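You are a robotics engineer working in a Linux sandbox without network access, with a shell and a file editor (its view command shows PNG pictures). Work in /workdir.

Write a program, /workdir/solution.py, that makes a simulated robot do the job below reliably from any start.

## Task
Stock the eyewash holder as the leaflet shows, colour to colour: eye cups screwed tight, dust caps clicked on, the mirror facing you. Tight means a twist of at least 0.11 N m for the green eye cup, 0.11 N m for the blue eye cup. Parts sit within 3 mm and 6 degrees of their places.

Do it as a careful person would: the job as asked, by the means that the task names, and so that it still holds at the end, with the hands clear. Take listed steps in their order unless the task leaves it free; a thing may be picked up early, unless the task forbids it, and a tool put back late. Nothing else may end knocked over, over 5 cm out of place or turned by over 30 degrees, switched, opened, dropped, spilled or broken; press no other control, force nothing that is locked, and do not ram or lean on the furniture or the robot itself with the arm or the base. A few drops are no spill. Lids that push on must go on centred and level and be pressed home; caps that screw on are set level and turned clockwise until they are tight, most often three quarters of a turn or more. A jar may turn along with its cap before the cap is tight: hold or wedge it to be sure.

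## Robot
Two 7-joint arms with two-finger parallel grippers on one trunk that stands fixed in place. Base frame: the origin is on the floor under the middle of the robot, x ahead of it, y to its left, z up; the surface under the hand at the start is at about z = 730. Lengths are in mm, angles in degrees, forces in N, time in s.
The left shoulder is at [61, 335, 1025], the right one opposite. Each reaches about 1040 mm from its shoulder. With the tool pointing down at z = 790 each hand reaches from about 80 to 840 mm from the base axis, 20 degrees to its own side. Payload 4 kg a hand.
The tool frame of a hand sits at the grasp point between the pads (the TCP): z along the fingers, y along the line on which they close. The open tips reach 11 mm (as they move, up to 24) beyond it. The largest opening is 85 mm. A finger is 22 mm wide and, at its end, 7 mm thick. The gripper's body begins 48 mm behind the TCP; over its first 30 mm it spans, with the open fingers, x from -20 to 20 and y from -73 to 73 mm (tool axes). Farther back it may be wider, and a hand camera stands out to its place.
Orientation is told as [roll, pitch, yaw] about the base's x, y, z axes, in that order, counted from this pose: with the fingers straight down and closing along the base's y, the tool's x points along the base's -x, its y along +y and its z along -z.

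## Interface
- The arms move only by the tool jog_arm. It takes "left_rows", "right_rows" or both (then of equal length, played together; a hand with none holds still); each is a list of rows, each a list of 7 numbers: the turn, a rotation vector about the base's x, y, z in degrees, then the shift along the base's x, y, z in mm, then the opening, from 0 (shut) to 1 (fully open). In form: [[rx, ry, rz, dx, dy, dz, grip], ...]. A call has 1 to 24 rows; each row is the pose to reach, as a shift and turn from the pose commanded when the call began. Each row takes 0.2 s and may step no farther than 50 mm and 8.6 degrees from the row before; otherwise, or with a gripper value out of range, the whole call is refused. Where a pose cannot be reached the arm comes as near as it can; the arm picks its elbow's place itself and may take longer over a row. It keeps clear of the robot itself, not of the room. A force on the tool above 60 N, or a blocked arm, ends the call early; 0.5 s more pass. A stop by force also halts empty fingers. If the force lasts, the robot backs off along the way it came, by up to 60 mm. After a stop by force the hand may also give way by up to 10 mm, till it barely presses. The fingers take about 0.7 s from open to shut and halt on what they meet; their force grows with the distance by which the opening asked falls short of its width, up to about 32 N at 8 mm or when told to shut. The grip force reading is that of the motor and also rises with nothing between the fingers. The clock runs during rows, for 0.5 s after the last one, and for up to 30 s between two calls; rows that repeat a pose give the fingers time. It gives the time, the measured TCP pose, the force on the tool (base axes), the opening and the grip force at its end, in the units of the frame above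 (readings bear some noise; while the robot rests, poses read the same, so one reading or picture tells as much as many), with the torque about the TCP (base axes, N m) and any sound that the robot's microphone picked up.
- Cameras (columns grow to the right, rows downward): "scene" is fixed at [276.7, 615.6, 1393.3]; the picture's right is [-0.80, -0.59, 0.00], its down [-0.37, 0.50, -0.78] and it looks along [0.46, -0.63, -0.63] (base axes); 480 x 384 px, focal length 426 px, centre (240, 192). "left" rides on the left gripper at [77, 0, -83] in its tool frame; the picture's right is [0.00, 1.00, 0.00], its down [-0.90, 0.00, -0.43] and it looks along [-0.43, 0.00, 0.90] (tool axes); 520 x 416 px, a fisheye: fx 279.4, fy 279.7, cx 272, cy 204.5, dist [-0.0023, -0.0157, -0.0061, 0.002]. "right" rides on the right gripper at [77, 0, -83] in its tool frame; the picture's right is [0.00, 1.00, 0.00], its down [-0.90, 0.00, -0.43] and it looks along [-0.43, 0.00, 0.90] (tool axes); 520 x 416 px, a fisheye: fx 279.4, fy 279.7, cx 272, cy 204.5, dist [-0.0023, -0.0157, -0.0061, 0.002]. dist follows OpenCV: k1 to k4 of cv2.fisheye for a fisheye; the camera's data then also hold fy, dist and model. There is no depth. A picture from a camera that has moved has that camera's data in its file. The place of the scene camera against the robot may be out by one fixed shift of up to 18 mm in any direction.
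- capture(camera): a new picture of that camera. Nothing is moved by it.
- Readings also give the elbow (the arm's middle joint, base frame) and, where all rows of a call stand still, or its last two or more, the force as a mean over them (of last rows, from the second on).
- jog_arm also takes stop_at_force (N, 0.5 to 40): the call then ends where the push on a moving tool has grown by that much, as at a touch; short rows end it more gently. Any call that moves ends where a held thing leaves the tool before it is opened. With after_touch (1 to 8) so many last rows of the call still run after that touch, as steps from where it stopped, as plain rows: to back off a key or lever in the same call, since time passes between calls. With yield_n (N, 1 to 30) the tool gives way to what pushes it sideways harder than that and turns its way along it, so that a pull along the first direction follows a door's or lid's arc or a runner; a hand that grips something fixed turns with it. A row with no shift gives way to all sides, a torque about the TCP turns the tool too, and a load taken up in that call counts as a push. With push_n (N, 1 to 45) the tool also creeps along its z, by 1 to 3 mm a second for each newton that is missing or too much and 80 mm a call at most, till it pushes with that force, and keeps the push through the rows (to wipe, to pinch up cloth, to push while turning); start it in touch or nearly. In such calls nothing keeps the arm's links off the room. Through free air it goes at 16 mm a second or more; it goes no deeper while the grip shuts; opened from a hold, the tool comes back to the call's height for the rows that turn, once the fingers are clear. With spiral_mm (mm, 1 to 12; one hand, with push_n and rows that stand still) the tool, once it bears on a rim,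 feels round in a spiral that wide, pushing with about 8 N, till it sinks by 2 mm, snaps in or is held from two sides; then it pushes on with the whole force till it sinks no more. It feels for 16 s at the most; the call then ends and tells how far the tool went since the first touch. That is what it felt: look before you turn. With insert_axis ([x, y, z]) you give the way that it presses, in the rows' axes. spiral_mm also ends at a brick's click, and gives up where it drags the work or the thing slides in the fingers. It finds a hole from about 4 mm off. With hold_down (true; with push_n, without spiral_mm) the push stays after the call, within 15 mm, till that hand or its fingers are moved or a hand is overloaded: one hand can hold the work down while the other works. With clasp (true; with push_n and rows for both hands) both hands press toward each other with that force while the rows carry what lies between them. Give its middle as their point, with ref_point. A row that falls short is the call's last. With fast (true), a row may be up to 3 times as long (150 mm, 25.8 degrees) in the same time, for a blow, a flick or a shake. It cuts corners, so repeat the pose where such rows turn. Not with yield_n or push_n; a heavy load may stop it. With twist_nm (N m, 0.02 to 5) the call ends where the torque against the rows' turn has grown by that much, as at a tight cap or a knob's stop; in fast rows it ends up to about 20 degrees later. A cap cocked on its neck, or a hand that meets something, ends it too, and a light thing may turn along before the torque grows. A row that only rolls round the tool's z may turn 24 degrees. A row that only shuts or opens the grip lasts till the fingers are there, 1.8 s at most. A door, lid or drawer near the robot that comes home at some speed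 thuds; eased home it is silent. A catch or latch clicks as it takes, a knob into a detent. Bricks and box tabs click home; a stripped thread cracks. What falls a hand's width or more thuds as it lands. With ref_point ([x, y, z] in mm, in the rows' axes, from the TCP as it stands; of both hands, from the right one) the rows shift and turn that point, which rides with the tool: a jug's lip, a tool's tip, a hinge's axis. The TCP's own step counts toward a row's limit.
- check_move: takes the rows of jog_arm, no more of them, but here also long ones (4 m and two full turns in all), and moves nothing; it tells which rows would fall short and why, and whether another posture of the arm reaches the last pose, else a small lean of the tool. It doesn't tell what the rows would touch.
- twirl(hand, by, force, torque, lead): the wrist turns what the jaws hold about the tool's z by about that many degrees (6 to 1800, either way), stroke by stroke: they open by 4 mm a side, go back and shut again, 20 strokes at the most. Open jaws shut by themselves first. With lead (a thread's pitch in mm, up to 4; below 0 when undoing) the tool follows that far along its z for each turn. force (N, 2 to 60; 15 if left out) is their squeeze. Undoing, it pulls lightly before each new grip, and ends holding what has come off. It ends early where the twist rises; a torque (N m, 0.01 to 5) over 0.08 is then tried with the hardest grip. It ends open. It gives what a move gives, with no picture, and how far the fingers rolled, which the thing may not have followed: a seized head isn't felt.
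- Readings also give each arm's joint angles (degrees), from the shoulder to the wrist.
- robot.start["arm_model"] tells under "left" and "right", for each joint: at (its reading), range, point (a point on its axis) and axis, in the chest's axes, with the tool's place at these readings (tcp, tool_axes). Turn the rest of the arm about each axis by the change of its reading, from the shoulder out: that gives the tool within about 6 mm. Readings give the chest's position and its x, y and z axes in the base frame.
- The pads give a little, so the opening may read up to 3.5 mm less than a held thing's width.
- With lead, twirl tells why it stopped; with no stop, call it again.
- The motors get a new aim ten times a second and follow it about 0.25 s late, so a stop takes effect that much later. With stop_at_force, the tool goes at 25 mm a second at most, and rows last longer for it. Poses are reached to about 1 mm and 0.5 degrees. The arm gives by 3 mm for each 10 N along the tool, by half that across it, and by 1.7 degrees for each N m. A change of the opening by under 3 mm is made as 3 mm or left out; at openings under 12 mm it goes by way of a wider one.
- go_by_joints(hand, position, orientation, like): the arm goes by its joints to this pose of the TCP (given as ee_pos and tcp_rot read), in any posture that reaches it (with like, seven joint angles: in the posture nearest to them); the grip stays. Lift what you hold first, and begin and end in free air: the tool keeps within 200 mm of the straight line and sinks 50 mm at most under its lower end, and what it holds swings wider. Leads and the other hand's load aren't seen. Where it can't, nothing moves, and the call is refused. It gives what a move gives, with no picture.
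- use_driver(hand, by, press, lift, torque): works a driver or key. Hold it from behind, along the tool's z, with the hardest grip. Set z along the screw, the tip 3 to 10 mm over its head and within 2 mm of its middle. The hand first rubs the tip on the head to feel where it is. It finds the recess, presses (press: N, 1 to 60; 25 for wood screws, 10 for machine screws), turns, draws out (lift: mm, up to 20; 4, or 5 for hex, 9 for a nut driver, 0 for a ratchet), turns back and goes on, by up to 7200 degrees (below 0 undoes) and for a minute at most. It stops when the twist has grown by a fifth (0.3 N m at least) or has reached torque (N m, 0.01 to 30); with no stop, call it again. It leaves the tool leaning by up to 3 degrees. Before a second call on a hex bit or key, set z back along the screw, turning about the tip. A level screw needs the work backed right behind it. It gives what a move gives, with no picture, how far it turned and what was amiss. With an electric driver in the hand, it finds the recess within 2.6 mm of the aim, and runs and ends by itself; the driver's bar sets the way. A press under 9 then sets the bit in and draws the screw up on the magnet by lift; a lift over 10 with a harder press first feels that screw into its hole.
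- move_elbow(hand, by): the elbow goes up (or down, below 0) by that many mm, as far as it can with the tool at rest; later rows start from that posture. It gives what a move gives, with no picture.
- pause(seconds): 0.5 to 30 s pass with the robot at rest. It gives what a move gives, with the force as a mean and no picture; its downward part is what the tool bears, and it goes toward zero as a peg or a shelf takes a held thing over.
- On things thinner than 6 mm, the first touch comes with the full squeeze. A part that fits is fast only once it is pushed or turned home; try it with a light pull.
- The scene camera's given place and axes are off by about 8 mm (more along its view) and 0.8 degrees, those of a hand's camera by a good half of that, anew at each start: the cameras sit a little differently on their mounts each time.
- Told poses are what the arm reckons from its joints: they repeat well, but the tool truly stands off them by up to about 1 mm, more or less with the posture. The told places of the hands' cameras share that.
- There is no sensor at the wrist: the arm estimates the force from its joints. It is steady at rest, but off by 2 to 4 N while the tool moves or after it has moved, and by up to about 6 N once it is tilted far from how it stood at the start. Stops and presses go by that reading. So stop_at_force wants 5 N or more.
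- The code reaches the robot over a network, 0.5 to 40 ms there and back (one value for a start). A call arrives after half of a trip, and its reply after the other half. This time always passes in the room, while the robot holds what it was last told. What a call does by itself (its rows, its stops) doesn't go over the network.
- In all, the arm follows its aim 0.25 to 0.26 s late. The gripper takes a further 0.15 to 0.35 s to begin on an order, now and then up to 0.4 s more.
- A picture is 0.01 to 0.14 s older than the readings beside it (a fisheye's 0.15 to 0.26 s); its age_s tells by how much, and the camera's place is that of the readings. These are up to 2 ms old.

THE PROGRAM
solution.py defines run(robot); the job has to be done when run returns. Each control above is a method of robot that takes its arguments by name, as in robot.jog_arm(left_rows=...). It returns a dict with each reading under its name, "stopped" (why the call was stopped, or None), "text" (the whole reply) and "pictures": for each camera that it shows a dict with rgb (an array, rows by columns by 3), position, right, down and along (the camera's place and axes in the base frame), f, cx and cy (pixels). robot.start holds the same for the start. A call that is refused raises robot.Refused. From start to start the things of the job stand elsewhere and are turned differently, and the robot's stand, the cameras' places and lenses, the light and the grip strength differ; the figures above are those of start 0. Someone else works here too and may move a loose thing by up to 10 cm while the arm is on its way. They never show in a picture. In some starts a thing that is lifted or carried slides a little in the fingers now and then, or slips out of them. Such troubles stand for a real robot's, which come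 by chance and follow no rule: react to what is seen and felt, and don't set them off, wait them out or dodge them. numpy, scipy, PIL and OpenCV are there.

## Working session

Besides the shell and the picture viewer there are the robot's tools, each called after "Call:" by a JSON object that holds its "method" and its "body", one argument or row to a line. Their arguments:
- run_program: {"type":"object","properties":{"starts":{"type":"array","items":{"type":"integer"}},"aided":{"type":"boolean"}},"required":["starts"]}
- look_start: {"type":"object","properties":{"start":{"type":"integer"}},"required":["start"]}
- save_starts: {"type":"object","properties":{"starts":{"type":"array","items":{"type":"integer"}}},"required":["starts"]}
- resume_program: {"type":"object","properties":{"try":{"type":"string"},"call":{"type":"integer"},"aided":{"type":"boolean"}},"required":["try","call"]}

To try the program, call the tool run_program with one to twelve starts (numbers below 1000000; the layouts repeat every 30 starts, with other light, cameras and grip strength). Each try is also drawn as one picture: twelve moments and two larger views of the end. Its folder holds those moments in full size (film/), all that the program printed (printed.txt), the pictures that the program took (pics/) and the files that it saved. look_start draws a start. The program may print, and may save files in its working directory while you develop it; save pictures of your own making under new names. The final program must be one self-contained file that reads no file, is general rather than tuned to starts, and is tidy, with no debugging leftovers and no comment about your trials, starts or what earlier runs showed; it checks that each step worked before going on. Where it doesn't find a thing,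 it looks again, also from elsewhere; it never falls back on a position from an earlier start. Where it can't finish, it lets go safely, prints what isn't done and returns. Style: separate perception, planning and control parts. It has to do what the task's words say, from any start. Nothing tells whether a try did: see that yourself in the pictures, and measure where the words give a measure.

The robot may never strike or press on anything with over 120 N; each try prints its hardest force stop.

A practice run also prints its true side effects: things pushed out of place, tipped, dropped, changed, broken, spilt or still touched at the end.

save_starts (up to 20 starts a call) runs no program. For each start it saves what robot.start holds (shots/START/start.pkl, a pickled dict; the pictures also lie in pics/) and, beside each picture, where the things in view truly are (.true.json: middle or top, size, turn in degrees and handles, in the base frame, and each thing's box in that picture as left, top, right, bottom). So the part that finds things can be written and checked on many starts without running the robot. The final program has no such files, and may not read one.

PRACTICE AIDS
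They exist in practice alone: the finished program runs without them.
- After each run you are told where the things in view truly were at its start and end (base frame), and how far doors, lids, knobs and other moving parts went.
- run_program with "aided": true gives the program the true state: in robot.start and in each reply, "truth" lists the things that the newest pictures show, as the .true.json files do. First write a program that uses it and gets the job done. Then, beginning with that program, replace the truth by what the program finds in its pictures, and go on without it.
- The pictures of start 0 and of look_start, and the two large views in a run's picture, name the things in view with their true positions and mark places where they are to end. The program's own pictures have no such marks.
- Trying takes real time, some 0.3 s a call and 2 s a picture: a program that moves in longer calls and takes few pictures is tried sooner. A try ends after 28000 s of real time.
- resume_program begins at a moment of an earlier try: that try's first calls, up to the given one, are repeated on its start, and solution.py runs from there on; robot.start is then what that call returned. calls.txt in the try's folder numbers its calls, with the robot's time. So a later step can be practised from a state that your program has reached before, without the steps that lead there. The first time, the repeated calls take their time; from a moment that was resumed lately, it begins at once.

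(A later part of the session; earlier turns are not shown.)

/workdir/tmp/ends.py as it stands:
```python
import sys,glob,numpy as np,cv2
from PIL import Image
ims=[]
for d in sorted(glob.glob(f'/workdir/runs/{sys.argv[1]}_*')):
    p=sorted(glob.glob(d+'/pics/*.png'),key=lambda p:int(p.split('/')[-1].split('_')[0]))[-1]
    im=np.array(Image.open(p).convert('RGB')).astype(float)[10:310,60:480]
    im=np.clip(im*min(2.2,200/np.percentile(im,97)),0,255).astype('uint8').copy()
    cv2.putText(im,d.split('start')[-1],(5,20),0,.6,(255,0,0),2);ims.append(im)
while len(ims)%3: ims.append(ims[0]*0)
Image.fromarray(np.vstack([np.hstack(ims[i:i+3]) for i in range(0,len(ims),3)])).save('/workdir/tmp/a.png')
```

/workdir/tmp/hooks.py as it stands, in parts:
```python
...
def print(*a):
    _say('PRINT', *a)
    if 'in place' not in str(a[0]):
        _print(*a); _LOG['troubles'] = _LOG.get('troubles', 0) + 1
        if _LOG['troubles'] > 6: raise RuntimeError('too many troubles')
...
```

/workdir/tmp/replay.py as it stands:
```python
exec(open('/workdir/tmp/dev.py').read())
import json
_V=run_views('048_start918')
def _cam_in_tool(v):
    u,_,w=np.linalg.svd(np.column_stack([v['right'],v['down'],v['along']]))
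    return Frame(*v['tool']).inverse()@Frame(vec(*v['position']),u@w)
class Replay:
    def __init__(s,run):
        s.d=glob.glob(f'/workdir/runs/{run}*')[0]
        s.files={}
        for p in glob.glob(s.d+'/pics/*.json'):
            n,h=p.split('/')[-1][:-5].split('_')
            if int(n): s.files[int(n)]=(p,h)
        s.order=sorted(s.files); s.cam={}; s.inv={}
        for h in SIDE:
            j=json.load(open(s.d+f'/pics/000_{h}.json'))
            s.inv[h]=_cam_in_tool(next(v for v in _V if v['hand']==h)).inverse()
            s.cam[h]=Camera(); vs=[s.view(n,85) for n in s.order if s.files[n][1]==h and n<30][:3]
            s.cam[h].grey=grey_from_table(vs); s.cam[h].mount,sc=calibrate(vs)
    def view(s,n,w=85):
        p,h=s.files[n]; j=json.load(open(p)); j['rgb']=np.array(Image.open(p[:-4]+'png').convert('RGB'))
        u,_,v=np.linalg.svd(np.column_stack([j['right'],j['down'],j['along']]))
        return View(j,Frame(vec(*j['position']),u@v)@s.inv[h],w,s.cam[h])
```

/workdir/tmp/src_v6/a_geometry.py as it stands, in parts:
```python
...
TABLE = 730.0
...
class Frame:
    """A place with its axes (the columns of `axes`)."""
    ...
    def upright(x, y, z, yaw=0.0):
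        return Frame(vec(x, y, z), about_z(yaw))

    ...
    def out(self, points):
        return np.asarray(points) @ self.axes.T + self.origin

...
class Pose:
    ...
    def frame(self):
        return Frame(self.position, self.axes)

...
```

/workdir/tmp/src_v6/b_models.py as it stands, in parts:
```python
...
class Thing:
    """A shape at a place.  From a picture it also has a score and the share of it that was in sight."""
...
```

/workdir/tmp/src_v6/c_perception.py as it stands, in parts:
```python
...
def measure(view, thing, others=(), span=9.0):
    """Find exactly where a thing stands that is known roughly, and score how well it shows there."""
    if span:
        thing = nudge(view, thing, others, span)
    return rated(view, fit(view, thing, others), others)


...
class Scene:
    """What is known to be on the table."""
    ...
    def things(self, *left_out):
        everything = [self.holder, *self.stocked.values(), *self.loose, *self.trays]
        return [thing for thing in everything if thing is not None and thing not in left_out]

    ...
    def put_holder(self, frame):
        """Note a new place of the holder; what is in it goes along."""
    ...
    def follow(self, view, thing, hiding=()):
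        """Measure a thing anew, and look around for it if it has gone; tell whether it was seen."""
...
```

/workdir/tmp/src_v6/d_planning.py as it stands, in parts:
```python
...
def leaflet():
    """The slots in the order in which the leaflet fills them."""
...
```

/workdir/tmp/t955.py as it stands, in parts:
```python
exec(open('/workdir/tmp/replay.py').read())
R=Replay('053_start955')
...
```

Call:
{"method": "run_program", "body": {
  "starts": [958,959,960,961,962,963,964,965,966,967,968,969]
}}

```text
start 958: the program ran to its end; ended at 1041 s after 694 calls; force stops 0; side effects: none; picture: runs/056_start958/film.png
truly, at the start (base frame, mm): eyewash holder middle [735.0, -130.0, 786.0], turned 144.0 degrees; green eyewash bottle middle [934.0, 180.0, 795.0], turned 101.0 degrees; pink pod middle [542.0, 174.0, 775.0], turned -97.0 degrees; pink pod middle [548.0, 224.0, 775.0], turned -97.0 degrees; pink pod middle [592.0, 168.0, 775.0], turned -97.0 degrees; pink pod middle [598.0, 218.0, 775.0], turned -97.0 degrees; eye pad pack middle [653.0, 189.0, 765.0], turned -97.0 degrees; blue eyewash bottle middle [859.0, -423.0, 795.0], turned -12.0 degrees; yellow pod middle [544.0, -456.0, 775.0], turned -89.0 degrees; yellow pod middle [545.0, -506.0, 775.0], turned -89.0 degrees; yellow pod middle [594.0, -454.0, 775.0], turned -89.0 degrees; yellow pod middle [595.0, -504.0, 775.0], turned -89.0 degrees; eye pad pack middle [653.0, -481.0, 765.0], turned -89.0 degrees; mirror middle [709.0, 187.0, 793.0], turned -97.0 degrees; green eye cup middle [615.0, 95.0, 755.0], turned -97.0 degrees; green dust cap middle [542.0, 108.0, 743.0], turned -97.0 degrees
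truly, at the end (base frame, mm): eyewash holder middle [582.0, -131.0, 786.0], turned -90.0 degrees; green eyewash bottle middle [599.0, -19.0, 803.0], turned 102.0 degrees; pink pod middle [537.0, -77.0, 779.0], turned -89.0 degrees; pink pod middle [536.0, -149.0, 779.0], turned -92.0 degrees; pink pod middle [536.0, -185.0, 779.0], turned -90.0 degrees; pink pod middle [536.0, -113.0, 779.0], turned -91.0 degrees; eye pad pack middle [537.0, -18.0, 769.0], turned -91.0 degrees; blue eyewash bottle middle [598.0, -244.0, 803.0], turned -44.0 degrees; yellow pod middle [576.0, -185.0, 779.0], turned -90.0 degrees; yellow pod middle [576.0, -77.0, 779.0], turned -90.0 degrees; yellow pod middle [576.0, -113.0, 779.0], turned -90.0 degrees; yellow pod middle [576.0, -149.0, 779.0], turned -90.0 degrees; eye pad pack middle [535.0, -243.0, 769.0], turned -90.0 degrees; mirror middle [626.0, -132.0, 797.0], turned -90.0 degrees; green eye cup middle [599.0, -19.0, 875.0], turned -89.0 degrees; green dust cap middle [599.0, -19.0, 896.0], turned -50.0 degrees
The green bottle is in place.
The blue bottle is in place.
The green eye cup is in place.
The blue eye cup is in place.
The green dust cap is in place.
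The blue dust cap is in place.
The mirror is in place.
The yellow pod 1 is in place.
The yellow pod 2 is in place.
The yellow pod 3 is in place.
The yellow pod 4 is in place.
The pink pod 1 is in place.
The pink pod 2 is in place.
The pink pod 3 is in place.
The pink pod 4 is in place.
The eye pad pack 1 is in place.
The eye pad pack 2 is in place.
The holder is stocked.

start 959: the program ran to its end; ended at 965 s after 635 calls; force stops 0; side effects: none; picture: runs/056_start959/film.png
truly, at the start (base frame, mm): eyewash holder middle [605.0, -77.0, 786.0], turned -6.0 degrees; green eyewash bottle middle [776.0, 89.0, 795.0], turned 69.0 degrees; pink pod middle [517.0, 269.0, 775.0], turned -89.0 degrees; pink pod middle [516.0, 319.0, 775.0], turned -89.0 degrees; pink pod middle [567.0, 270.0, 775.0], turned -89.0 degrees; pink pod middle [566.0, 320.0, 775.0], turned -89.0 degrees; eye pad pack middle [625.0, 298.0, 765.0], turned -89.0 degrees; blue eyewash bottle middle [714.0, -364.0, 799.0], turned 54.0 degrees; yellow pod middle [533.0, -417.0, 775.0], turned -97.0 degrees; yellow pod middle [527.0, -467.0, 775.0], turned -97.0 degrees; yellow pod middle [582.0, -423.0, 775.0], turned -97.0 degrees; yellow pod middle [576.0, -473.0, 775.0], turned -97.0 degrees; eye pad pack middle [636.0, -458.0, 765.0], turned -97.0 degrees; mirror middle [681.0, 304.0, 793.0], turned -89.0 degrees; green eye cup middle [599.0, 200.0, 755.0], turned -89.0 degrees; green dust cap middle [525.0, 203.0, 743.0], turned -89.0 degrees
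truly, at the end (base frame, mm): eyewash holder middle [582.0, -38.0, 786.0], turned -90.0 degrees; green eyewash bottle middle [598.0, 74.0, 803.0], turned 82.0 degrees; pink pod middle [536.0, 16.0, 779.0], turned -90.0 degrees; pink pod middle [536.0, -20.0, 779.0], turned -90.0 degrees; pink pod middle [536.0, -92.0, 779.0], turned -91.0 degrees; pink pod middle [536.0, -56.0, 779.0], turned -88.0 degrees; eye pad pack middle [536.0, 74.0, 769.0], turned -90.0 degrees; blue eyewash bottle middle [597.0, -151.0, 803.0], turned 13.0 degrees; yellow pod middle [576.0, -92.0, 779.0], turned -90.0 degrees; yellow pod middle [576.0, 16.0, 779.0], turned -90.0 degrees; yellow pod middle [576.0, -20.0, 779.0], turned -90.0 degrees; yellow pod middle [575.0, -56.0, 779.0], turned -90.0 degrees; eye pad pack middle [535.0, -151.0, 769.0], turned -90.0 degrees; mirror middle [626.0, -39.0, 797.0], turned -90.0 degrees; green eye cup middle [598.0, 74.0, 875.0], turned -90.0 degrees; green dust cap middle [598.0, 74.0, 896.0], turned -41.0 degrees
The green bottle is in place.
The blue bottle is in place.
The green eye cup is in place.
The blue eye cup is in place.
The green dust cap is in place.
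The blue dust cap is in place.
The mirror is in place.
The yellow pod 1 is in place.
The yellow pod 2 is in place.
The yellow pod 3 is in place.
The yellow pod 4 is in place.
The pink pod 1 is in place.
The pink pod 2 is in place.
The pink pod 3 is in place.
The pink pod 4 is in place.
The eye pad pack 1 is in place.
The eye pad pack 2 is in place.
The holder is stocked.

start 960: the program ran to its end; ended at 1087 s after 702 calls; force stops 0; side effects: none; picture: runs/056_start960/film.png
truly, at the start (base frame, mm): eyewash holder middle [633.0, -18.0, 786.0], turned 106.0 degrees; green eyewash bottle middle [834.0, 162.0, 795.0], turned 68.0 degrees; pink pod middle [569.0, 313.0, 775.0], turned -89.0 degrees; pink pod middle [568.0, 363.0, 775.0], turned -89.0 degrees; pink pod middle [619.0, 314.0, 775.0], turned -89.0 degrees; pink pod middle [618.0, 364.0, 775.0], turned -89.0 degrees; eye pad pack middle [676.0, 343.0, 765.0], turned -89.0 degrees; blue eyewash bottle middle [838.0, -145.0, 795.0], turned -111.0 degrees; yellow pod middle [582.0, -332.0, 775.0], turned -102.0 degrees; yellow pod middle [571.0, -381.0, 775.0], turned -102.0 degrees; yellow pod middle [630.0, -343.0, 775.0], turned -102.0 degrees; yellow pod middle [620.0, -392.0, 775.0], turned -102.0 degrees; eye pad pack middle [681.0, -383.0, 765.0], turned -102.0 degrees; mirror middle [732.0, 350.0, 793.0], turned -89.0 degrees; green eye cup middle [652.0, 245.0, 755.0], turned -89.0 degrees; green dust cap middle [578.0, 247.0, 743.0], turned -89.0 degrees
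truly, at the end (base frame, mm): eyewash holder middle [583.0, -10.0, 786.0], turned -90.0 degrees; green eyewash bottle middle [599.0, 102.0, 803.0], turned 82.0 degrees; pink pod middle [536.0, 44.0, 779.0], turned -89.0 degrees; pink pod middle [537.0, -28.0, 779.0], turned -90.0 degrees; pink pod middle [537.0, -64.0, 779.0], turned -89.0 degrees; pink pod middle [537.0, 8.0, 779.0], turned -91.0 degrees; eye pad pack middle [536.0, 102.0, 769.0], turned -90.0 degrees; blue eyewash bottle middle [599.0, -123.0, 803.0], turned -126.0 degrees; yellow pod middle [577.0, 44.0, 779.0], turned -90.0 degrees; yellow pod middle [577.0, 7.0, 779.0], turned -88.0 degrees; yellow pod middle [577.0, -64.0, 779.0], turned -90.0 degrees; yellow pod middle [576.0, -28.0, 779.0], turned -91.0 degrees; eye pad pack middle [535.0, -122.0, 769.0], turned -90.0 degrees; mirror middle [627.0, -10.0, 797.0], turned -90.0 degrees; green eye cup middle [599.0, 102.0, 875.0], turned -90.0 degrees; green dust cap middle [599.0, 102.0, 896.0], turned -45.0 degrees
The green bottle is in place.
The blue bottle is in place.
The green eye cup is in place.
The blue eye cup is in place.
The green dust cap is in place.
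The blue dust cap is in place.
The mirror is in place.
The yellow pod 1 is in place.
The yellow pod 2 is in place.
The yellow pod 3 is in place.
The yellow pod 4 is in place.
The pink pod 1 is in place.
The pink pod 2 is in place.
The pink pod 3 is in place.
The pink pod 4 is in place.
The eye pad pack 1 is in place.
The eye pad pack 2 is in place.
The holder is stocked.

start 961: the program ran to its end; ended at 1010 s after 675 calls; force stops 0; side effects: none; picture: runs/056_start961/film.png
truly, at the start (base frame, mm): eyewash holder middle [594.0, 20.0, 786.0], turned 41.0 degrees; green eyewash bottle middle [654.0, 308.0, 799.0], turned -88.0 degrees; pink pod middle [498.0, 365.0, 775.0], turned -88.0 degrees; pink pod middle [496.0, 415.0, 775.0], turned -88.0 degrees; pink pod middle [548.0, 367.0, 775.0], turned -88.0 degrees; pink pod middle [546.0, 417.0, 775.0], turned -88.0 degrees; eye pad pack middle [604.0, 397.0, 765.0], turned -88.0 degrees; blue eyewash bottle middle [786.0, -222.0, 795.0], turned 108.0 degrees; yellow pod middle [441.0, -279.0, 775.0], turned -100.0 degrees; yellow pod middle [432.0, -328.0, 775.0], turned -100.0 degrees; yellow pod middle [490.0, -288.0, 775.0], turned -100.0 degrees; yellow pod middle [481.0, -337.0, 775.0], turned -100.0 degrees; eye pad pack middle [542.0, -325.0, 765.0], turned -100.0 degrees; mirror middle [661.0, 404.0, 793.0], turned -88.0 degrees; green eye cup middle [582.0, 298.0, 755.0], turned -88.0 degrees; green dust cap middle [508.0, 299.0, 743.0], turned -88.0 degrees
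truly, at the end (base frame, mm): eyewash holder middle [581.0, 20.0, 786.0], turned -90.0 degrees; green eyewash bottle middle [598.0, 132.0, 803.0], turned -103.0 degrees; pink pod middle [535.0, 74.0, 779.0], turned -90.0 degrees; pink pod middle [534.0, 2.0, 779.0], turned -91.0 degrees; pink pod middle [534.0, -34.0, 779.0], turned -90.0 degrees; pink pod middle [535.0, 38.0, 779.0], turned -89.0 degrees; eye pad pack middle [536.0, 133.0, 769.0], turned -90.0 degrees; blue eyewash bottle middle [596.0, -93.0, 803.0], turned 107.0 degrees; yellow pod middle [574.0, -34.0, 779.0], turned -91.0 degrees; yellow pod middle [575.0, 73.0, 779.0], turned -90.0 degrees; yellow pod middle [575.0, 37.0, 779.0], turned -87.0 degrees; yellow pod middle [575.0, 2.0, 779.0], turned -91.0 degrees; eye pad pack middle [535.0, -92.0, 769.0], turned -90.0 degrees; mirror middle [625.0, 19.0, 797.0], turned -90.0 degrees; green eye cup middle [598.0, 132.0, 875.0], turned -89.0 degrees; green dust cap middle [598.0, 132.0, 896.0], turned -45.0 degrees
The green bottle is in place.
The blue bottle is in place.
The green eye cup is in place.
The blue eye cup is in place.
The green dust cap is in place.
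The blue dust cap is in place.
The mirror is in place.
The yellow pod 1 is in place.
The yellow pod 2 is in place.
The yellow pod 3 is in place.
The yellow pod 4 is in place.
The pink pod 1 is in place.
The pink pod 2 is in place.
The pink pod 3 is in place.
The pink pod 4 is in place.
The eye pad pack 1 is in place.
The eye pad pack 2 is in place.
The holder is stocked.

start 962: the program ran to its end; ended at 993 s after 651 calls; force stops 0; side effects: none; picture: runs/056_start962/film.png
truly, at the start (base frame, mm): eyewash holder middle [716.0, 44.0, 786.0], turned 19.0 degrees; green eyewash bottle middle [852.0, 371.0, 795.0], turned -26.0 degrees; pink pod middle [547.0, 308.0, 775.0], turned -92.0 degrees; pink pod middle [549.0, 358.0, 775.0], turned -92.0 degrees; pink pod middle [597.0, 306.0, 775.0], turned -92.0 degrees; pink pod middle [599.0, 356.0, 775.0], turned -92.0 degrees; eye pad pack middle [656.0, 332.0, 765.0], turned -92.0 degrees; blue eyewash bottle middle [806.0, -139.0, 795.0], turned -15.0 degrees; yellow pod middle [529.0, -254.0, 775.0], turned -95.0 degrees; yellow pod middle [525.0, -304.0, 775.0], turned -95.0 degrees; yellow pod middle [579.0, -258.0, 775.0], turned -95.0 degrees; yellow pod middle [575.0, -308.0, 775.0], turned -95.0 degrees; eye pad pack middle [634.0, -291.0, 765.0], turned -95.0 degrees; mirror middle [713.0, 335.0, 793.0], turned -92.0 degrees; green eye cup middle [627.0, 235.0, 755.0], turned -92.0 degrees; green dust cap middle [553.0, 242.0, 743.0], turned -92.0 degrees
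truly, at the end (base frame, mm): eyewash holder middle [602.0, 21.0, 786.0], turned -90.0 degrees; green eyewash bottle middle [617.0, 133.0, 803.0], turned -11.0 degrees; pink pod middle [556.0, 75.0, 779.0], turned -89.0 degrees; pink pod middle [556.0, 3.0, 779.0], turned -91.0 degrees; pink pod middle [556.0, -33.0, 779.0], turned -89.0 degrees; pink pod middle [556.0, 39.0, 779.0], turned -88.0 degrees; eye pad pack middle [555.0, 134.0, 769.0], turned -90.0 degrees; blue eyewash bottle middle [618.0, -91.0, 803.0], turned -36.0 degrees; yellow pod middle [595.0, 75.0, 779.0], turned -89.0 degrees; yellow pod middle [596.0, 3.0, 779.0], turned -90.0 degrees; yellow pod middle [596.0, -33.0, 779.0], turned -90.0 degrees; yellow pod middle [595.0, 39.0, 779.0], turned -90.0 degrees; eye pad pack middle [556.0, -90.0, 769.0], turned -90.0 degrees; mirror middle [646.0, 21.0, 797.0], turned -90.0 degrees; green eye cup middle [617.0, 133.0, 875.0], turned -74.0 degrees; green dust cap middle [617.0, 133.0, 896.0], turned -150.0 degrees
The green bottle is in place.
The blue bottle is in place.
The green eye cup is in place.
The blue eye cup is in place.
The green dust cap is in place.
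The blue dust cap is in place.
The mirror is in place.
The yellow pod 1 is in place.
The yellow pod 2 is in place.
The yellow pod 3 is in place.
The yellow pod 4 is in place.
The pink pod 1 is in place.
The pink pod 2 is in place.
The pink pod 3 is in place.
The pink pod 4 is in place.
The eye pad pack 1 is in place.
The eye pad pack 2 is in place.
The holder is stocked.

start 963: the program ran to its end; ended at 1003 s after 671 calls; force stops 0; side effects: none; picture: runs/056_start963/film.png
truly, at the start (base frame, mm): eyewash holder middle [558.0, 47.0, 786.0], turned -1.0 degrees; green eyewash bottle middle [627.0, 203.0, 799.0], turned 70.0 degrees; pink pod middle [453.0, 265.0, 775.0], turned -89.0 degrees; pink pod middle [452.0, 315.0, 775.0], turned -89.0 degrees; pink pod middle [503.0, 265.0, 775.0], turned -89.0 degrees; pink pod middle [502.0, 315.0, 775.0], turned -89.0 degrees; eye pad pack middle [561.0, 294.0, 765.0], turned -89.0 degrees; blue eyewash bottle middle [710.0, -191.0, 795.0], turned 180.0 degrees; yellow pod middle [433.0, -327.0, 775.0], turned -91.0 degrees; yellow pod middle [432.0, -377.0, 775.0], turned -91.0 degrees; yellow pod middle [483.0, -328.0, 775.0], turned -91.0 degrees; yellow pod middle [482.0, -378.0, 775.0], turned -91.0 degrees; eye pad pack middle [540.0, -357.0, 765.0], turned -91.0 degrees; mirror middle [617.0, 300.0, 793.0], turned -89.0 degrees; green eye cup middle [536.0, 196.0, 755.0], turned -89.0 degrees; green dust cap middle [462.0, 199.0, 743.0], turned -89.0 degrees
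truly, at the end (base frame, mm): eyewash holder middle [582.0, -25.0, 786.0], turned -90.0 degrees; green eyewash bottle middle [597.0, 87.0, 803.0], turned 11.0 degrees; pink pod middle [536.0, -80.0, 779.0], turned -89.0 degrees; pink pod middle [536.0, -43.0, 779.0], turned -90.0 degrees; pink pod middle [536.0, 28.0, 779.0], turned -89.0 degrees; pink pod middle [536.0, -7.0, 779.0], turned -90.0 degrees; eye pad pack middle [535.0, 87.0, 769.0], turned -90.0 degrees; blue eyewash bottle middle [599.0, -137.0, 803.0], turned -179.0 degrees; yellow pod middle [576.0, -79.0, 779.0], turned -91.0 degrees; yellow pod middle [575.0, 29.0, 779.0], turned -93.0 degrees; yellow pod middle [575.0, -7.0, 779.0], turned -90.0 degrees; yellow pod middle [576.0, -43.0, 779.0], turned -89.0 degrees; eye pad pack middle [536.0, -137.0, 769.0], turned -90.0 degrees; mirror middle [626.0, -24.0, 797.0], turned -90.0 degrees; green eye cup middle [597.0, 87.0, 875.0], turned -88.0 degrees; green dust cap middle [597.0, 87.0, 896.0], turned -49.0 degrees
The green bottle is in place.
The blue bottle is in place.
The green eye cup is in place.
The blue eye cup is in place.
The green dust cap is in place.
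The blue dust cap is in place.
The mirror is in place.
The yellow pod 1 is in place.
The yellow pod 2 is in place.
The yellow pod 3 is in place.
The yellow pod 4 is in place.
The pink pod 1 is in place.
The pink pod 2 is in place.
The pink pod 3 is in place.
The pink pod 4 is in place.
The eye pad pack 1 is in place.
The eye pad pack 2 is in place.
The holder is stocked.

start 964: the program ran to its end; ended at 1055 s after 694 calls; force stops 0; side effects: none; picture: runs/056_start964/film.png
truly, at the start (base frame, mm): eyewash holder middle [672.0, -47.0, 786.0], turned -15.0 degrees; green eyewash bottle middle [831.0, 181.0, 795.0], turned 132.0 degrees; pink pod middle [595.0, 283.0, 775.0], turned -82.0 degrees; pink pod middle [588.0, 332.0, 775.0], turned -82.0 degrees; pink pod middle [644.0, 290.0, 775.0], turned -82.0 degrees; pink pod middle [637.0, 339.0, 775.0], turned -82.0 degrees; eye pad pack middle [698.0, 325.0, 765.0], turned -82.0 degrees; blue eyewash bottle middle [729.0, -253.0, 799.0], turned 113.0 degrees; yellow pod middle [547.0, -309.0, 775.0], turned -98.0 degrees; yellow pod middle [540.0, -359.0, 775.0], turned -98.0 degrees; yellow pod middle [597.0, -316.0, 775.0], turned -98.0 degrees; yellow pod middle [589.0, -366.0, 775.0], turned -98.0 degrees; eye pad pack middle [650.0, -353.0, 765.0], turned -98.0 degrees; mirror middle [756.0, 338.0, 793.0], turned -82.0 degrees; green eye cup middle [685.0, 225.0, 755.0], turned -82.0 degrees; green dust cap middle [612.0, 219.0, 743.0], turned -82.0 degrees
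truly, at the end (base frame, mm): eyewash holder middle [582.0, -5.0, 786.0], turned -90.0 degrees; green eyewash bottle middle [598.0, 108.0, 803.0], turned 149.0 degrees; pink pod middle [536.0, 49.0, 779.0], turned -90.0 degrees; pink pod middle [536.0, 13.0, 779.0], turned -90.0 degrees; pink pod middle [536.0, -59.0, 779.0], turned -90.0 degrees; pink pod middle [536.0, -23.0, 779.0], turned -90.0 degrees; eye pad pack middle [536.0, 107.0, 769.0], turned -90.0 degrees; blue eyewash bottle middle [598.0, -117.0, 803.0], turned 122.0 degrees; yellow pod middle [576.0, -59.0, 779.0], turned -90.0 degrees; yellow pod middle [576.0, 49.0, 779.0], turned -89.0 degrees; yellow pod middle [576.0, 13.0, 779.0], turned -91.0 degrees; yellow pod middle [576.0, -23.0, 779.0], turned -90.0 degrees; eye pad pack middle [535.0, -116.0, 769.0], turned -90.0 degrees; mirror middle [626.0, -5.0, 797.0], turned -90.0 degrees; green eye cup middle [598.0, 108.0, 875.0], turned -71.0 degrees; green dust cap middle [598.0, 108.0, 896.0], turned -147.0 degrees
The green bottle is in place.
The blue bottle is in place.
The green eye cup is in place.
The blue eye cup is in place.
The green dust cap is in place.
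The blue dust cap is in place.
The mirror is in place.
The yellow pod 1 is in place.
The yellow pod 2 is in place.
The yellow pod 3 is in place.
The yellow pod 4 is in place.
The pink pod 1 is in place.
The pink pod 2 is in place.
The pink pod 3 is in place.
The pink pod 4 is in place.
The eye pad pack 1 is in place.
eye pad pack 2: it has moved in the fingers.
The eye pad pack 2 is in place.
The holder is stocked.

start 965: the program ran to its end; ended at 1014 s after 673 calls; force stops 0; side effects: none; picture: runs/056_start965/film.png
truly, at the start (base frame, mm): eyewash holder middle [606.0, -18.0, 786.0], turned 161.0 degrees; green eyewash bottle middle [724.0, 146.0, 795.0], turned -9.0 degrees; pink pod middle [518.0, 322.0, 775.0], turned -90.0 degrees; pink pod middle [518.0, 372.0, 775.0], turned -90.0 degrees; pink pod middle [568.0, 322.0, 775.0], turned -90.0 degrees; pink pod middle [568.0, 372.0, 775.0], turned -90.0 degrees; eye pad pack middle [626.0, 351.0, 765.0], turned -90.0 degrees; blue eyewash bottle middle [747.0, -219.0, 795.0], turned 77.0 degrees; yellow pod middle [464.0, -306.0, 775.0], turned -90.0 degrees; yellow pod middle [464.0, -356.0, 775.0], turned -90.0 degrees; yellow pod middle [514.0, -306.0, 775.0], turned -90.0 degrees; yellow pod middle [514.0, -356.0, 775.0], turned -90.0 degrees; eye pad pack middle [572.0, -334.0, 765.0], turned -90.0 degrees; mirror middle [682.0, 356.0, 793.0], turned -90.0 degrees; green eye cup middle [600.0, 253.0, 755.0], turned -90.0 degrees; green dust cap middle [526.0, 256.0, 743.0], turned -90.0 degrees
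truly, at the end (base frame, mm): eyewash holder middle [582.0, 5.0, 786.0], turned -90.0 degrees; green eyewash bottle middle [599.0, 118.0, 803.0], turned -9.0 degrees; pink pod middle [536.0, 59.0, 779.0], turned -90.0 degrees; pink pod middle [536.0, 24.0, 779.0], turned -90.0 degrees; pink pod middle [535.0, -48.0, 779.0], turned -88.0 degrees; pink pod middle [535.0, -12.0, 779.0], turned -90.0 degrees; eye pad pack middle [536.0, 118.0, 769.0], turned -90.0 degrees; blue eyewash bottle middle [598.0, -107.0, 803.0], turned 32.0 degrees; yellow pod middle [575.0, -49.0, 779.0], turned -91.0 degrees; yellow pod middle [576.0, 59.0, 779.0], turned -91.0 degrees; yellow pod middle [576.0, 23.0, 779.0], turned -89.0 degrees; yellow pod middle [576.0, -13.0, 779.0], turned -90.0 degrees; eye pad pack middle [534.0, -106.0, 769.0], turned -90.0 degrees; mirror middle [626.0, 6.0, 797.0], turned -90.0 degrees; green eye cup middle [599.0, 118.0, 875.0], turned -90.0 degrees; green dust cap middle [599.0, 118.0, 896.0], turned -45.0 degrees
The green bottle is in place.
The blue bottle is in place.
The green eye cup is in place.
The blue eye cup is in place.
The green dust cap is in place.
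The blue dust cap is in place.
The mirror is in place.
The yellow pod 1 is in place.
The yellow pod 2 is in place.
The yellow pod 3 is in place.
The yellow pod 4 is in place.
The pink pod 1 is in place.
The pink pod 2 is in place.
The pink pod 3 is in place.
The pink pod 4 is in place.
The eye pad pack 1 is in place.
The eye pad pack 2 is in place.
The holder is stocked.

start 966: the program ran to its end; ended at 1011 s after 654 calls; force stops 0; side effects: none; picture: runs/056_start966/film.png
truly, at the start (base frame, mm): eyewash holder middle [666.0, -90.0, 786.0], turned -166.0 degrees; green eyewash bottle middle [818.0, 70.0, 795.0], turned -152.0 degrees; pink pod middle [584.0, 297.0, 775.0], turned -101.0 degrees; pink pod middle [594.0, 346.0, 775.0], turned -101.0 degrees; pink pod middle [633.0, 287.0, 775.0], turned -101.0 degrees; pink pod middle [643.0, 336.0, 775.0], turned -101.0 degrees; eye pad pack middle [695.0, 303.0, 765.0], turned -101.0 degrees; blue eyewash bottle middle [794.0, -326.0, 795.0], turned 48.0 degrees; yellow pod middle [530.0, -347.0, 775.0], turned -93.0 degrees; yellow pod middle [527.0, -397.0, 775.0], turned -93.0 degrees; yellow pod middle [580.0, -350.0, 775.0], turned -93.0 degrees; yellow pod middle [577.0, -400.0, 775.0], turned -93.0 degrees; eye pad pack middle [636.0, -381.0, 765.0], turned -93.0 degrees; mirror middle [751.0, 297.0, 793.0], turned -101.0 degrees; green eye cup middle [650.0, 212.0, 755.0], turned -101.0 degrees; green dust cap middle [579.0, 231.0, 743.0], turned -101.0 degrees
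truly, at the end (base frame, mm): eyewash holder middle [582.0, -20.0, 786.0], turned -90.0 degrees; green eyewash bottle middle [596.0, 93.0, 803.0], turned -139.0 degrees; pink pod middle [536.0, -74.0, 779.0], turned -88.0 degrees; pink pod middle [536.0, -38.0, 779.0], turned -89.0 degrees; pink pod middle [535.0, 34.0, 779.0], turned -89.0 degrees; pink pod middle [535.0, -2.0, 779.0], turned -86.0 degrees; eye pad pack middle [535.0, 92.0, 769.0], turned -90.0 degrees; blue eyewash bottle middle [598.0, -132.0, 803.0], turned 18.0 degrees; yellow pod middle [576.0, -74.0, 779.0], turned -89.0 degrees; yellow pod middle [575.0, -38.0, 779.0], turned -89.0 degrees; yellow pod middle [575.0, -2.0, 779.0], turned -89.0 degrees; yellow pod middle [575.0, 34.0, 779.0], turned -91.0 degrees; eye pad pack middle [535.0, -132.0, 769.0], turned -90.0 degrees; mirror middle [626.0, -20.0, 797.0], turned -90.0 degrees; green eye cup middle [596.0, 93.0, 875.0], turned -90.0 degrees; green dust cap middle [596.0, 93.0, 896.0], turned -44.0 degrees
The green bottle is in place.
The blue bottle is in place.
The green eye cup is in place.
The blue eye cup is in place.
The green dust cap is in place.
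The blue dust cap is in place.
The mirror is in place.
The yellow pod 1 is in place.
The yellow pod 2 is in place.
The yellow pod 3 is in place.
The yellow pod 4 is in place.
The pink pod 1 is in place.
The pink pod 2 is in place.
The pink pod 3 is in place.
The pink pod 4 is in place.
The eye pad pack 1 is in place.
The eye pad pack 2 is in place.
The holder is stocked.

start 967: the program ran to its end; ended at 992 s after 678 calls; force stops 0; side effects: none; picture: runs/056_start967/film.png
truly, at the start (base frame, mm): eyewash holder middle [592.0, 25.0, 786.0], turned -179.0 degrees; green eyewash bottle middle [715.0, 176.0, 795.0], turned 56.0 degrees; pink pod middle [441.0, 264.0, 775.0], turned -99.0 degrees; pink pod middle [449.0, 313.0, 775.0], turned -99.0 degrees; pink pod middle [490.0, 255.0, 775.0], turned -99.0 degrees; pink pod middle [499.0, 305.0, 775.0], turned -99.0 degrees; eye pad pack middle [552.0, 274.0, 765.0], turned -99.0 degrees; blue eyewash bottle middle [797.0, -260.0, 795.0], turned -175.0 degrees; yellow pod middle [469.0, -371.0, 775.0], turned -95.0 degrees; yellow pod middle [465.0, -421.0, 775.0], turned -95.0 degrees; yellow pod middle [519.0, -375.0, 775.0], turned -95.0 degrees; yellow pod middle [515.0, -425.0, 775.0], turned -95.0 degrees; eye pad pack middle [575.0, -408.0, 765.0], turned -95.0 degrees; mirror middle [609.0, 269.0, 793.0], turned -99.0 degrees; green eye cup middle [510.0, 181.0, 755.0], turned -99.0 degrees; green dust cap middle [438.0, 197.0, 743.0], turned -99.0 degrees
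truly, at the end (base frame, mm): eyewash holder middle [583.0, -62.0, 786.0], turned -90.0 degrees; green eyewash bottle middle [600.0, 50.0, 803.0], turned 57.0 degrees; pink pod middle [536.0, -116.0, 779.0], turned -88.0 degrees; pink pod middle [537.0, -80.0, 779.0], turned -91.0 degrees; pink pod middle [537.0, -8.0, 779.0], turned -90.0 degrees; pink pod middle [537.0, -44.0, 779.0], turned -89.0 degrees; eye pad pack middle [537.0, 51.0, 769.0], turned -90.0 degrees; blue eyewash bottle middle [598.0, -174.0, 803.0], turned 156.0 degrees; yellow pod middle [577.0, -116.0, 779.0], turned -92.0 degrees; yellow pod middle [577.0, -8.0, 779.0], turned -91.0 degrees; yellow pod middle [577.0, -44.0, 779.0], turned -90.0 degrees; yellow pod middle [577.0, -80.0, 779.0], turned -88.0 degrees; eye pad pack middle [536.0, -175.0, 769.0], turned -90.0 degrees; mirror middle [627.0, -63.0, 797.0], turned -90.0 degrees; green eye cup middle [600.0, 50.0, 875.0], turned -88.0 degrees; green dust cap middle [600.0, 50.0, 896.0], turned -46.0 degrees
The green bottle is in place.
The blue bottle is in place.
The green eye cup is in place.
The blue eye cup is in place.
The green dust cap is in place.
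The blue dust cap is in place.
The mirror is in place.
The yellow pod 1 is in place.
The yellow pod 2 is in place.
The yellow pod 3 is in place.
The yellow pod 4 is in place.
The pink pod 1 is in place.
The pink pod 2 is in place.
The pink pod 3 is in place.
The pink pod 4 is in place.
The eye pad pack 1 is in place.
The eye pad pack 2 is in place.
The holder is stocked.

start 968: the program ran to its end; ended at 1007 s after 662 calls; force stops 0; side effects: none; picture: runs/056_start968/film.png
truly, at the start (base frame, mm): eyewash holder middle [633.0, -36.0, 786.0], turned -2.0 degrees; green eyewash bottle middle [762.0, 321.0, 795.0], turned -50.0 degrees; pink pod middle [445.0, 299.0, 775.0], turned -91.0 degrees; pink pod middle [447.0, 349.0, 775.0], turned -91.0 degrees; pink pod middle [495.0, 298.0, 775.0], turned -91.0 degrees; pink pod middle [497.0, 348.0, 775.0], turned -91.0 degrees; eye pad pack middle [554.0, 324.0, 765.0], turned -91.0 degrees; blue eyewash bottle middle [695.0, -260.0, 795.0], turned -114.0 degrees; yellow pod middle [468.0, -297.0, 775.0], turned -81.0 degrees; yellow pod middle [476.0, -347.0, 775.0], turned -81.0 degrees; yellow pod middle [517.0, -289.0, 775.0], turned -81.0 degrees; yellow pod middle [525.0, -338.0, 775.0], turned -81.0 degrees; eye pad pack middle [579.0, -307.0, 765.0], turned -81.0 degrees; mirror middle [611.0, 328.0, 793.0], turned -91.0 degrees; green eye cup middle [526.0, 227.0, 755.0], turned -91.0 degrees; green dust cap middle [452.0, 233.0, 743.0], turned -91.0 degrees
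truly, at the end (base frame, mm): eyewash holder middle [564.0, 15.0, 786.0], turned -90.0 degrees; green eyewash bottle middle [581.0, 126.0, 803.0], turned -8.0 degrees; pink pod middle [518.0, -39.0, 779.0], turned -90.0 degrees; pink pod middle [518.0, -3.0, 779.0], turned -90.0 degrees; pink pod middle [518.0, 69.0, 779.0], turned -89.0 degrees; pink pod middle [518.0, 33.0, 779.0], turned -90.0 degrees; eye pad pack middle [519.0, 126.0, 769.0], turned -90.0 degrees; blue eyewash bottle middle [580.0, -98.0, 803.0], turned -102.0 degrees; yellow pod middle [558.0, -39.0, 779.0], turned -90.0 degrees; yellow pod middle [558.0, 69.0, 779.0], turned -90.0 degrees; yellow pod middle [558.0, 33.0, 779.0], turned -90.0 degrees; yellow pod middle [558.0, -3.0, 779.0], turned -89.0 degrees; eye pad pack middle [518.0, -97.0, 769.0], turned -90.0 degrees; mirror middle [608.0, 14.0, 797.0], turned -90.0 degrees; green eye cup middle [581.0, 126.0, 875.0], turned -93.0 degrees; green dust cap middle [581.0, 126.0, 896.0], turned -42.0 degrees
The green bottle is in place.
The blue bottle is in place.
The green eye cup is in place.
The blue eye cup is in place.
The green dust cap is in place.
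The blue dust cap is in place.
The mirror is in place.
The yellow pod 1 is in place.
The yellow pod 2 is in place.
The yellow pod 3 is in place.
The yellow pod 4 is in place.
The pink pod 1 is in place.
The pink pod 2 is in place.
The pink pod 3 is in place.
The pink pod 4 is in place.
The eye pad pack 1 is in place.
The eye pad pack 2 is in place.
The holder is stocked.

start 969: the program ran to its end; ended at 1036 s after 682 calls; force stops 0; side effects: none; picture: runs/056_start969/film.png
truly, at the start (base frame, mm): eyewash holder middle [633.0, -23.0, 786.0], turned -4.0 degrees; green eyewash bottle middle [764.0, 239.0, 795.0], turned -59.0 degrees; pink pod middle [508.0, 283.0, 775.0], turned -96.0 degrees; pink pod middle [513.0, 333.0, 775.0], turned -96.0 degrees; pink pod middle [558.0, 278.0, 775.0], turned -96.0 degrees; pink pod middle [562.0, 328.0, 775.0], turned -96.0 degrees; eye pad pack middle [618.0, 300.0, 765.0], turned -96.0 degrees; blue eyewash bottle middle [762.0, -261.0, 795.0], turned -129.0 degrees; yellow pod middle [481.0, -399.0, 775.0], turned -89.0 degrees; yellow pod middle [482.0, -449.0, 775.0], turned -89.0 degrees; yellow pod middle [531.0, -398.0, 775.0], turned -89.0 degrees; yellow pod middle [532.0, -448.0, 775.0], turned -89.0 degrees; eye pad pack middle [589.0, -425.0, 765.0], turned -89.0 degrees; mirror middle [675.0, 300.0, 793.0], turned -96.0 degrees; green eye cup middle [583.0, 205.0, 755.0], turned -96.0 degrees; green dust cap middle [509.0, 216.0, 743.0], turned -96.0 degrees
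truly, at the end (base frame, mm): eyewash holder middle [582.0, -31.0, 786.0], turned -90.0 degrees; green eyewash bottle middle [599.0, 82.0, 803.0], turned -12.0 degrees; pink pod middle [536.0, -85.0, 779.0], turned -91.0 degrees; pink pod middle [536.0, -48.0, 779.0], turned -90.0 degrees; pink pod middle [536.0, 23.0, 779.0], turned -89.0 degrees; pink pod middle [536.0, -12.0, 779.0], turned -91.0 degrees; eye pad pack middle [536.0, 82.0, 769.0], turned -90.0 degrees; blue eyewash bottle middle [598.0, -143.0, 803.0], turned -172.0 degrees; yellow pod middle [576.0, -84.0, 779.0], turned -89.0 degrees; yellow pod middle [576.0, 23.0, 779.0], turned -90.0 degrees; yellow pod middle [576.0, -13.0, 779.0], turned -88.0 degrees; yellow pod middle [575.0, -49.0, 779.0], turned -90.0 degrees; eye pad pack middle [534.0, -142.0, 769.0], turned -90.0 degrees; mirror middle [626.0, -31.0, 797.0], turned -90.0 degrees; green eye cup middle [599.0, 82.0, 875.0], turned -89.0 degrees; green dust cap middle [599.0, 82.0, 896.0], turned -45.0 degrees
The green bottle is in place.
The blue bottle is in place.
The green eye cup is in place.
The blue eye cup is in place.
The green dust cap is in place.
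The blue dust cap is in place.
The mirror is in place.
The yellow pod 1 is in place.
The yellow pod 2 is in place.
The yellow pod 3 is in place.
The yellow pod 4 is in place.
The pink pod 1 is in place.
The pink pod 2 is in place.
The pink pod 3 is in place.
The pink pod 4 is in place.
The eye pad pack 1 is in place.
The eye pad pack 2 is in place.
The holder is stocked.
```

```bash
cd /workdir && export OMP_NUM_THREADS=1 && python tmp/ends.py 056 && cat > tmp/t_end.py <<'E'
exec(open('/workdir/tmp/replay.py').read())
for d in sorted(glob.glob(f'/workdir/runs/{sys.argv[1]}_*')):
    R=Replay(d.split('/')[-1]); V=[R.view(n) for n in R.order[-2:]]; S=Scene()
    L=leaflet(); t=V[1].tool.origin; out=[]
    S.put_holder(Frame.upright(t[0]+70,t[1],TABLE,-90))
    for s in L: S.stocked[s]=Thing(s.kind,S.holder.frame@s.seat)
    S.follow(V[1],S.holder)
    for s in L[4:6]:
        th=S.stocked[s]; o=S.things(th)
        m=measure(V[1],th,o,span=4); out.append((s.name,(m.frame.origin-th.frame.origin)[:2].round(1).tolist(),round(m.score,2)))
    print(d[-3:],out)
E
python tmp/t_end.py 056
```

```text
958 [('green dust cap', [-0.9, -0.3], 0.66), ('blue dust cap', [-0.5, 0.3], 0.69)]
959 [('green dust cap', [-0.4, -0.0], 0.74), ('blue dust cap', [-1.1, -0.4], 0.65)]
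960 [('green dust cap', [-0.3, -0.9], 0.67), ('blue dust cap', [-0.3, 0.1], 0.68)]
961 [('green dust cap', [-0.5, -0.1], 0.71), ('blue dust cap', [-0.9, -0.5], 0.73)]
962 [('green dust cap', [-1.0, -0.8], 0.7), ('blue dust cap', [-0.6, 0.5], 0.72)]
963 [('green dust cap', [-0.9, -1.2], 0.69), ('blue dust cap', [-0.2, 0.8], 0.72)]
964 [('green dust cap', [-1.1, -0.8], 0.71), ('blue dust cap', [-1.3, 0.6], 0.74)]
965 [('green dust cap', [-0.9, -1.0], 0.72), ('blue dust cap', [-0.4, 1.0], 0.67)]
966 [('green dust cap', [-1.5, -1.5], 0.71), ('blue dust cap', [-1.0, 0.5], 0.67)]
967 [('green dust cap', [-0.7, -0.7], 0.66), ('blue dust cap', [-1.0, 0.7], 0.67)]
968 [('green dust cap', [-0.5, -1.1], 0.69), ('blue dust cap', [-0.7, 0.0], 0.7)]
969 [('green dust cap', [-0.7, -0.2], 0.71), ('blue dust cap', [-0.5, -0.1], 0.66)]
```

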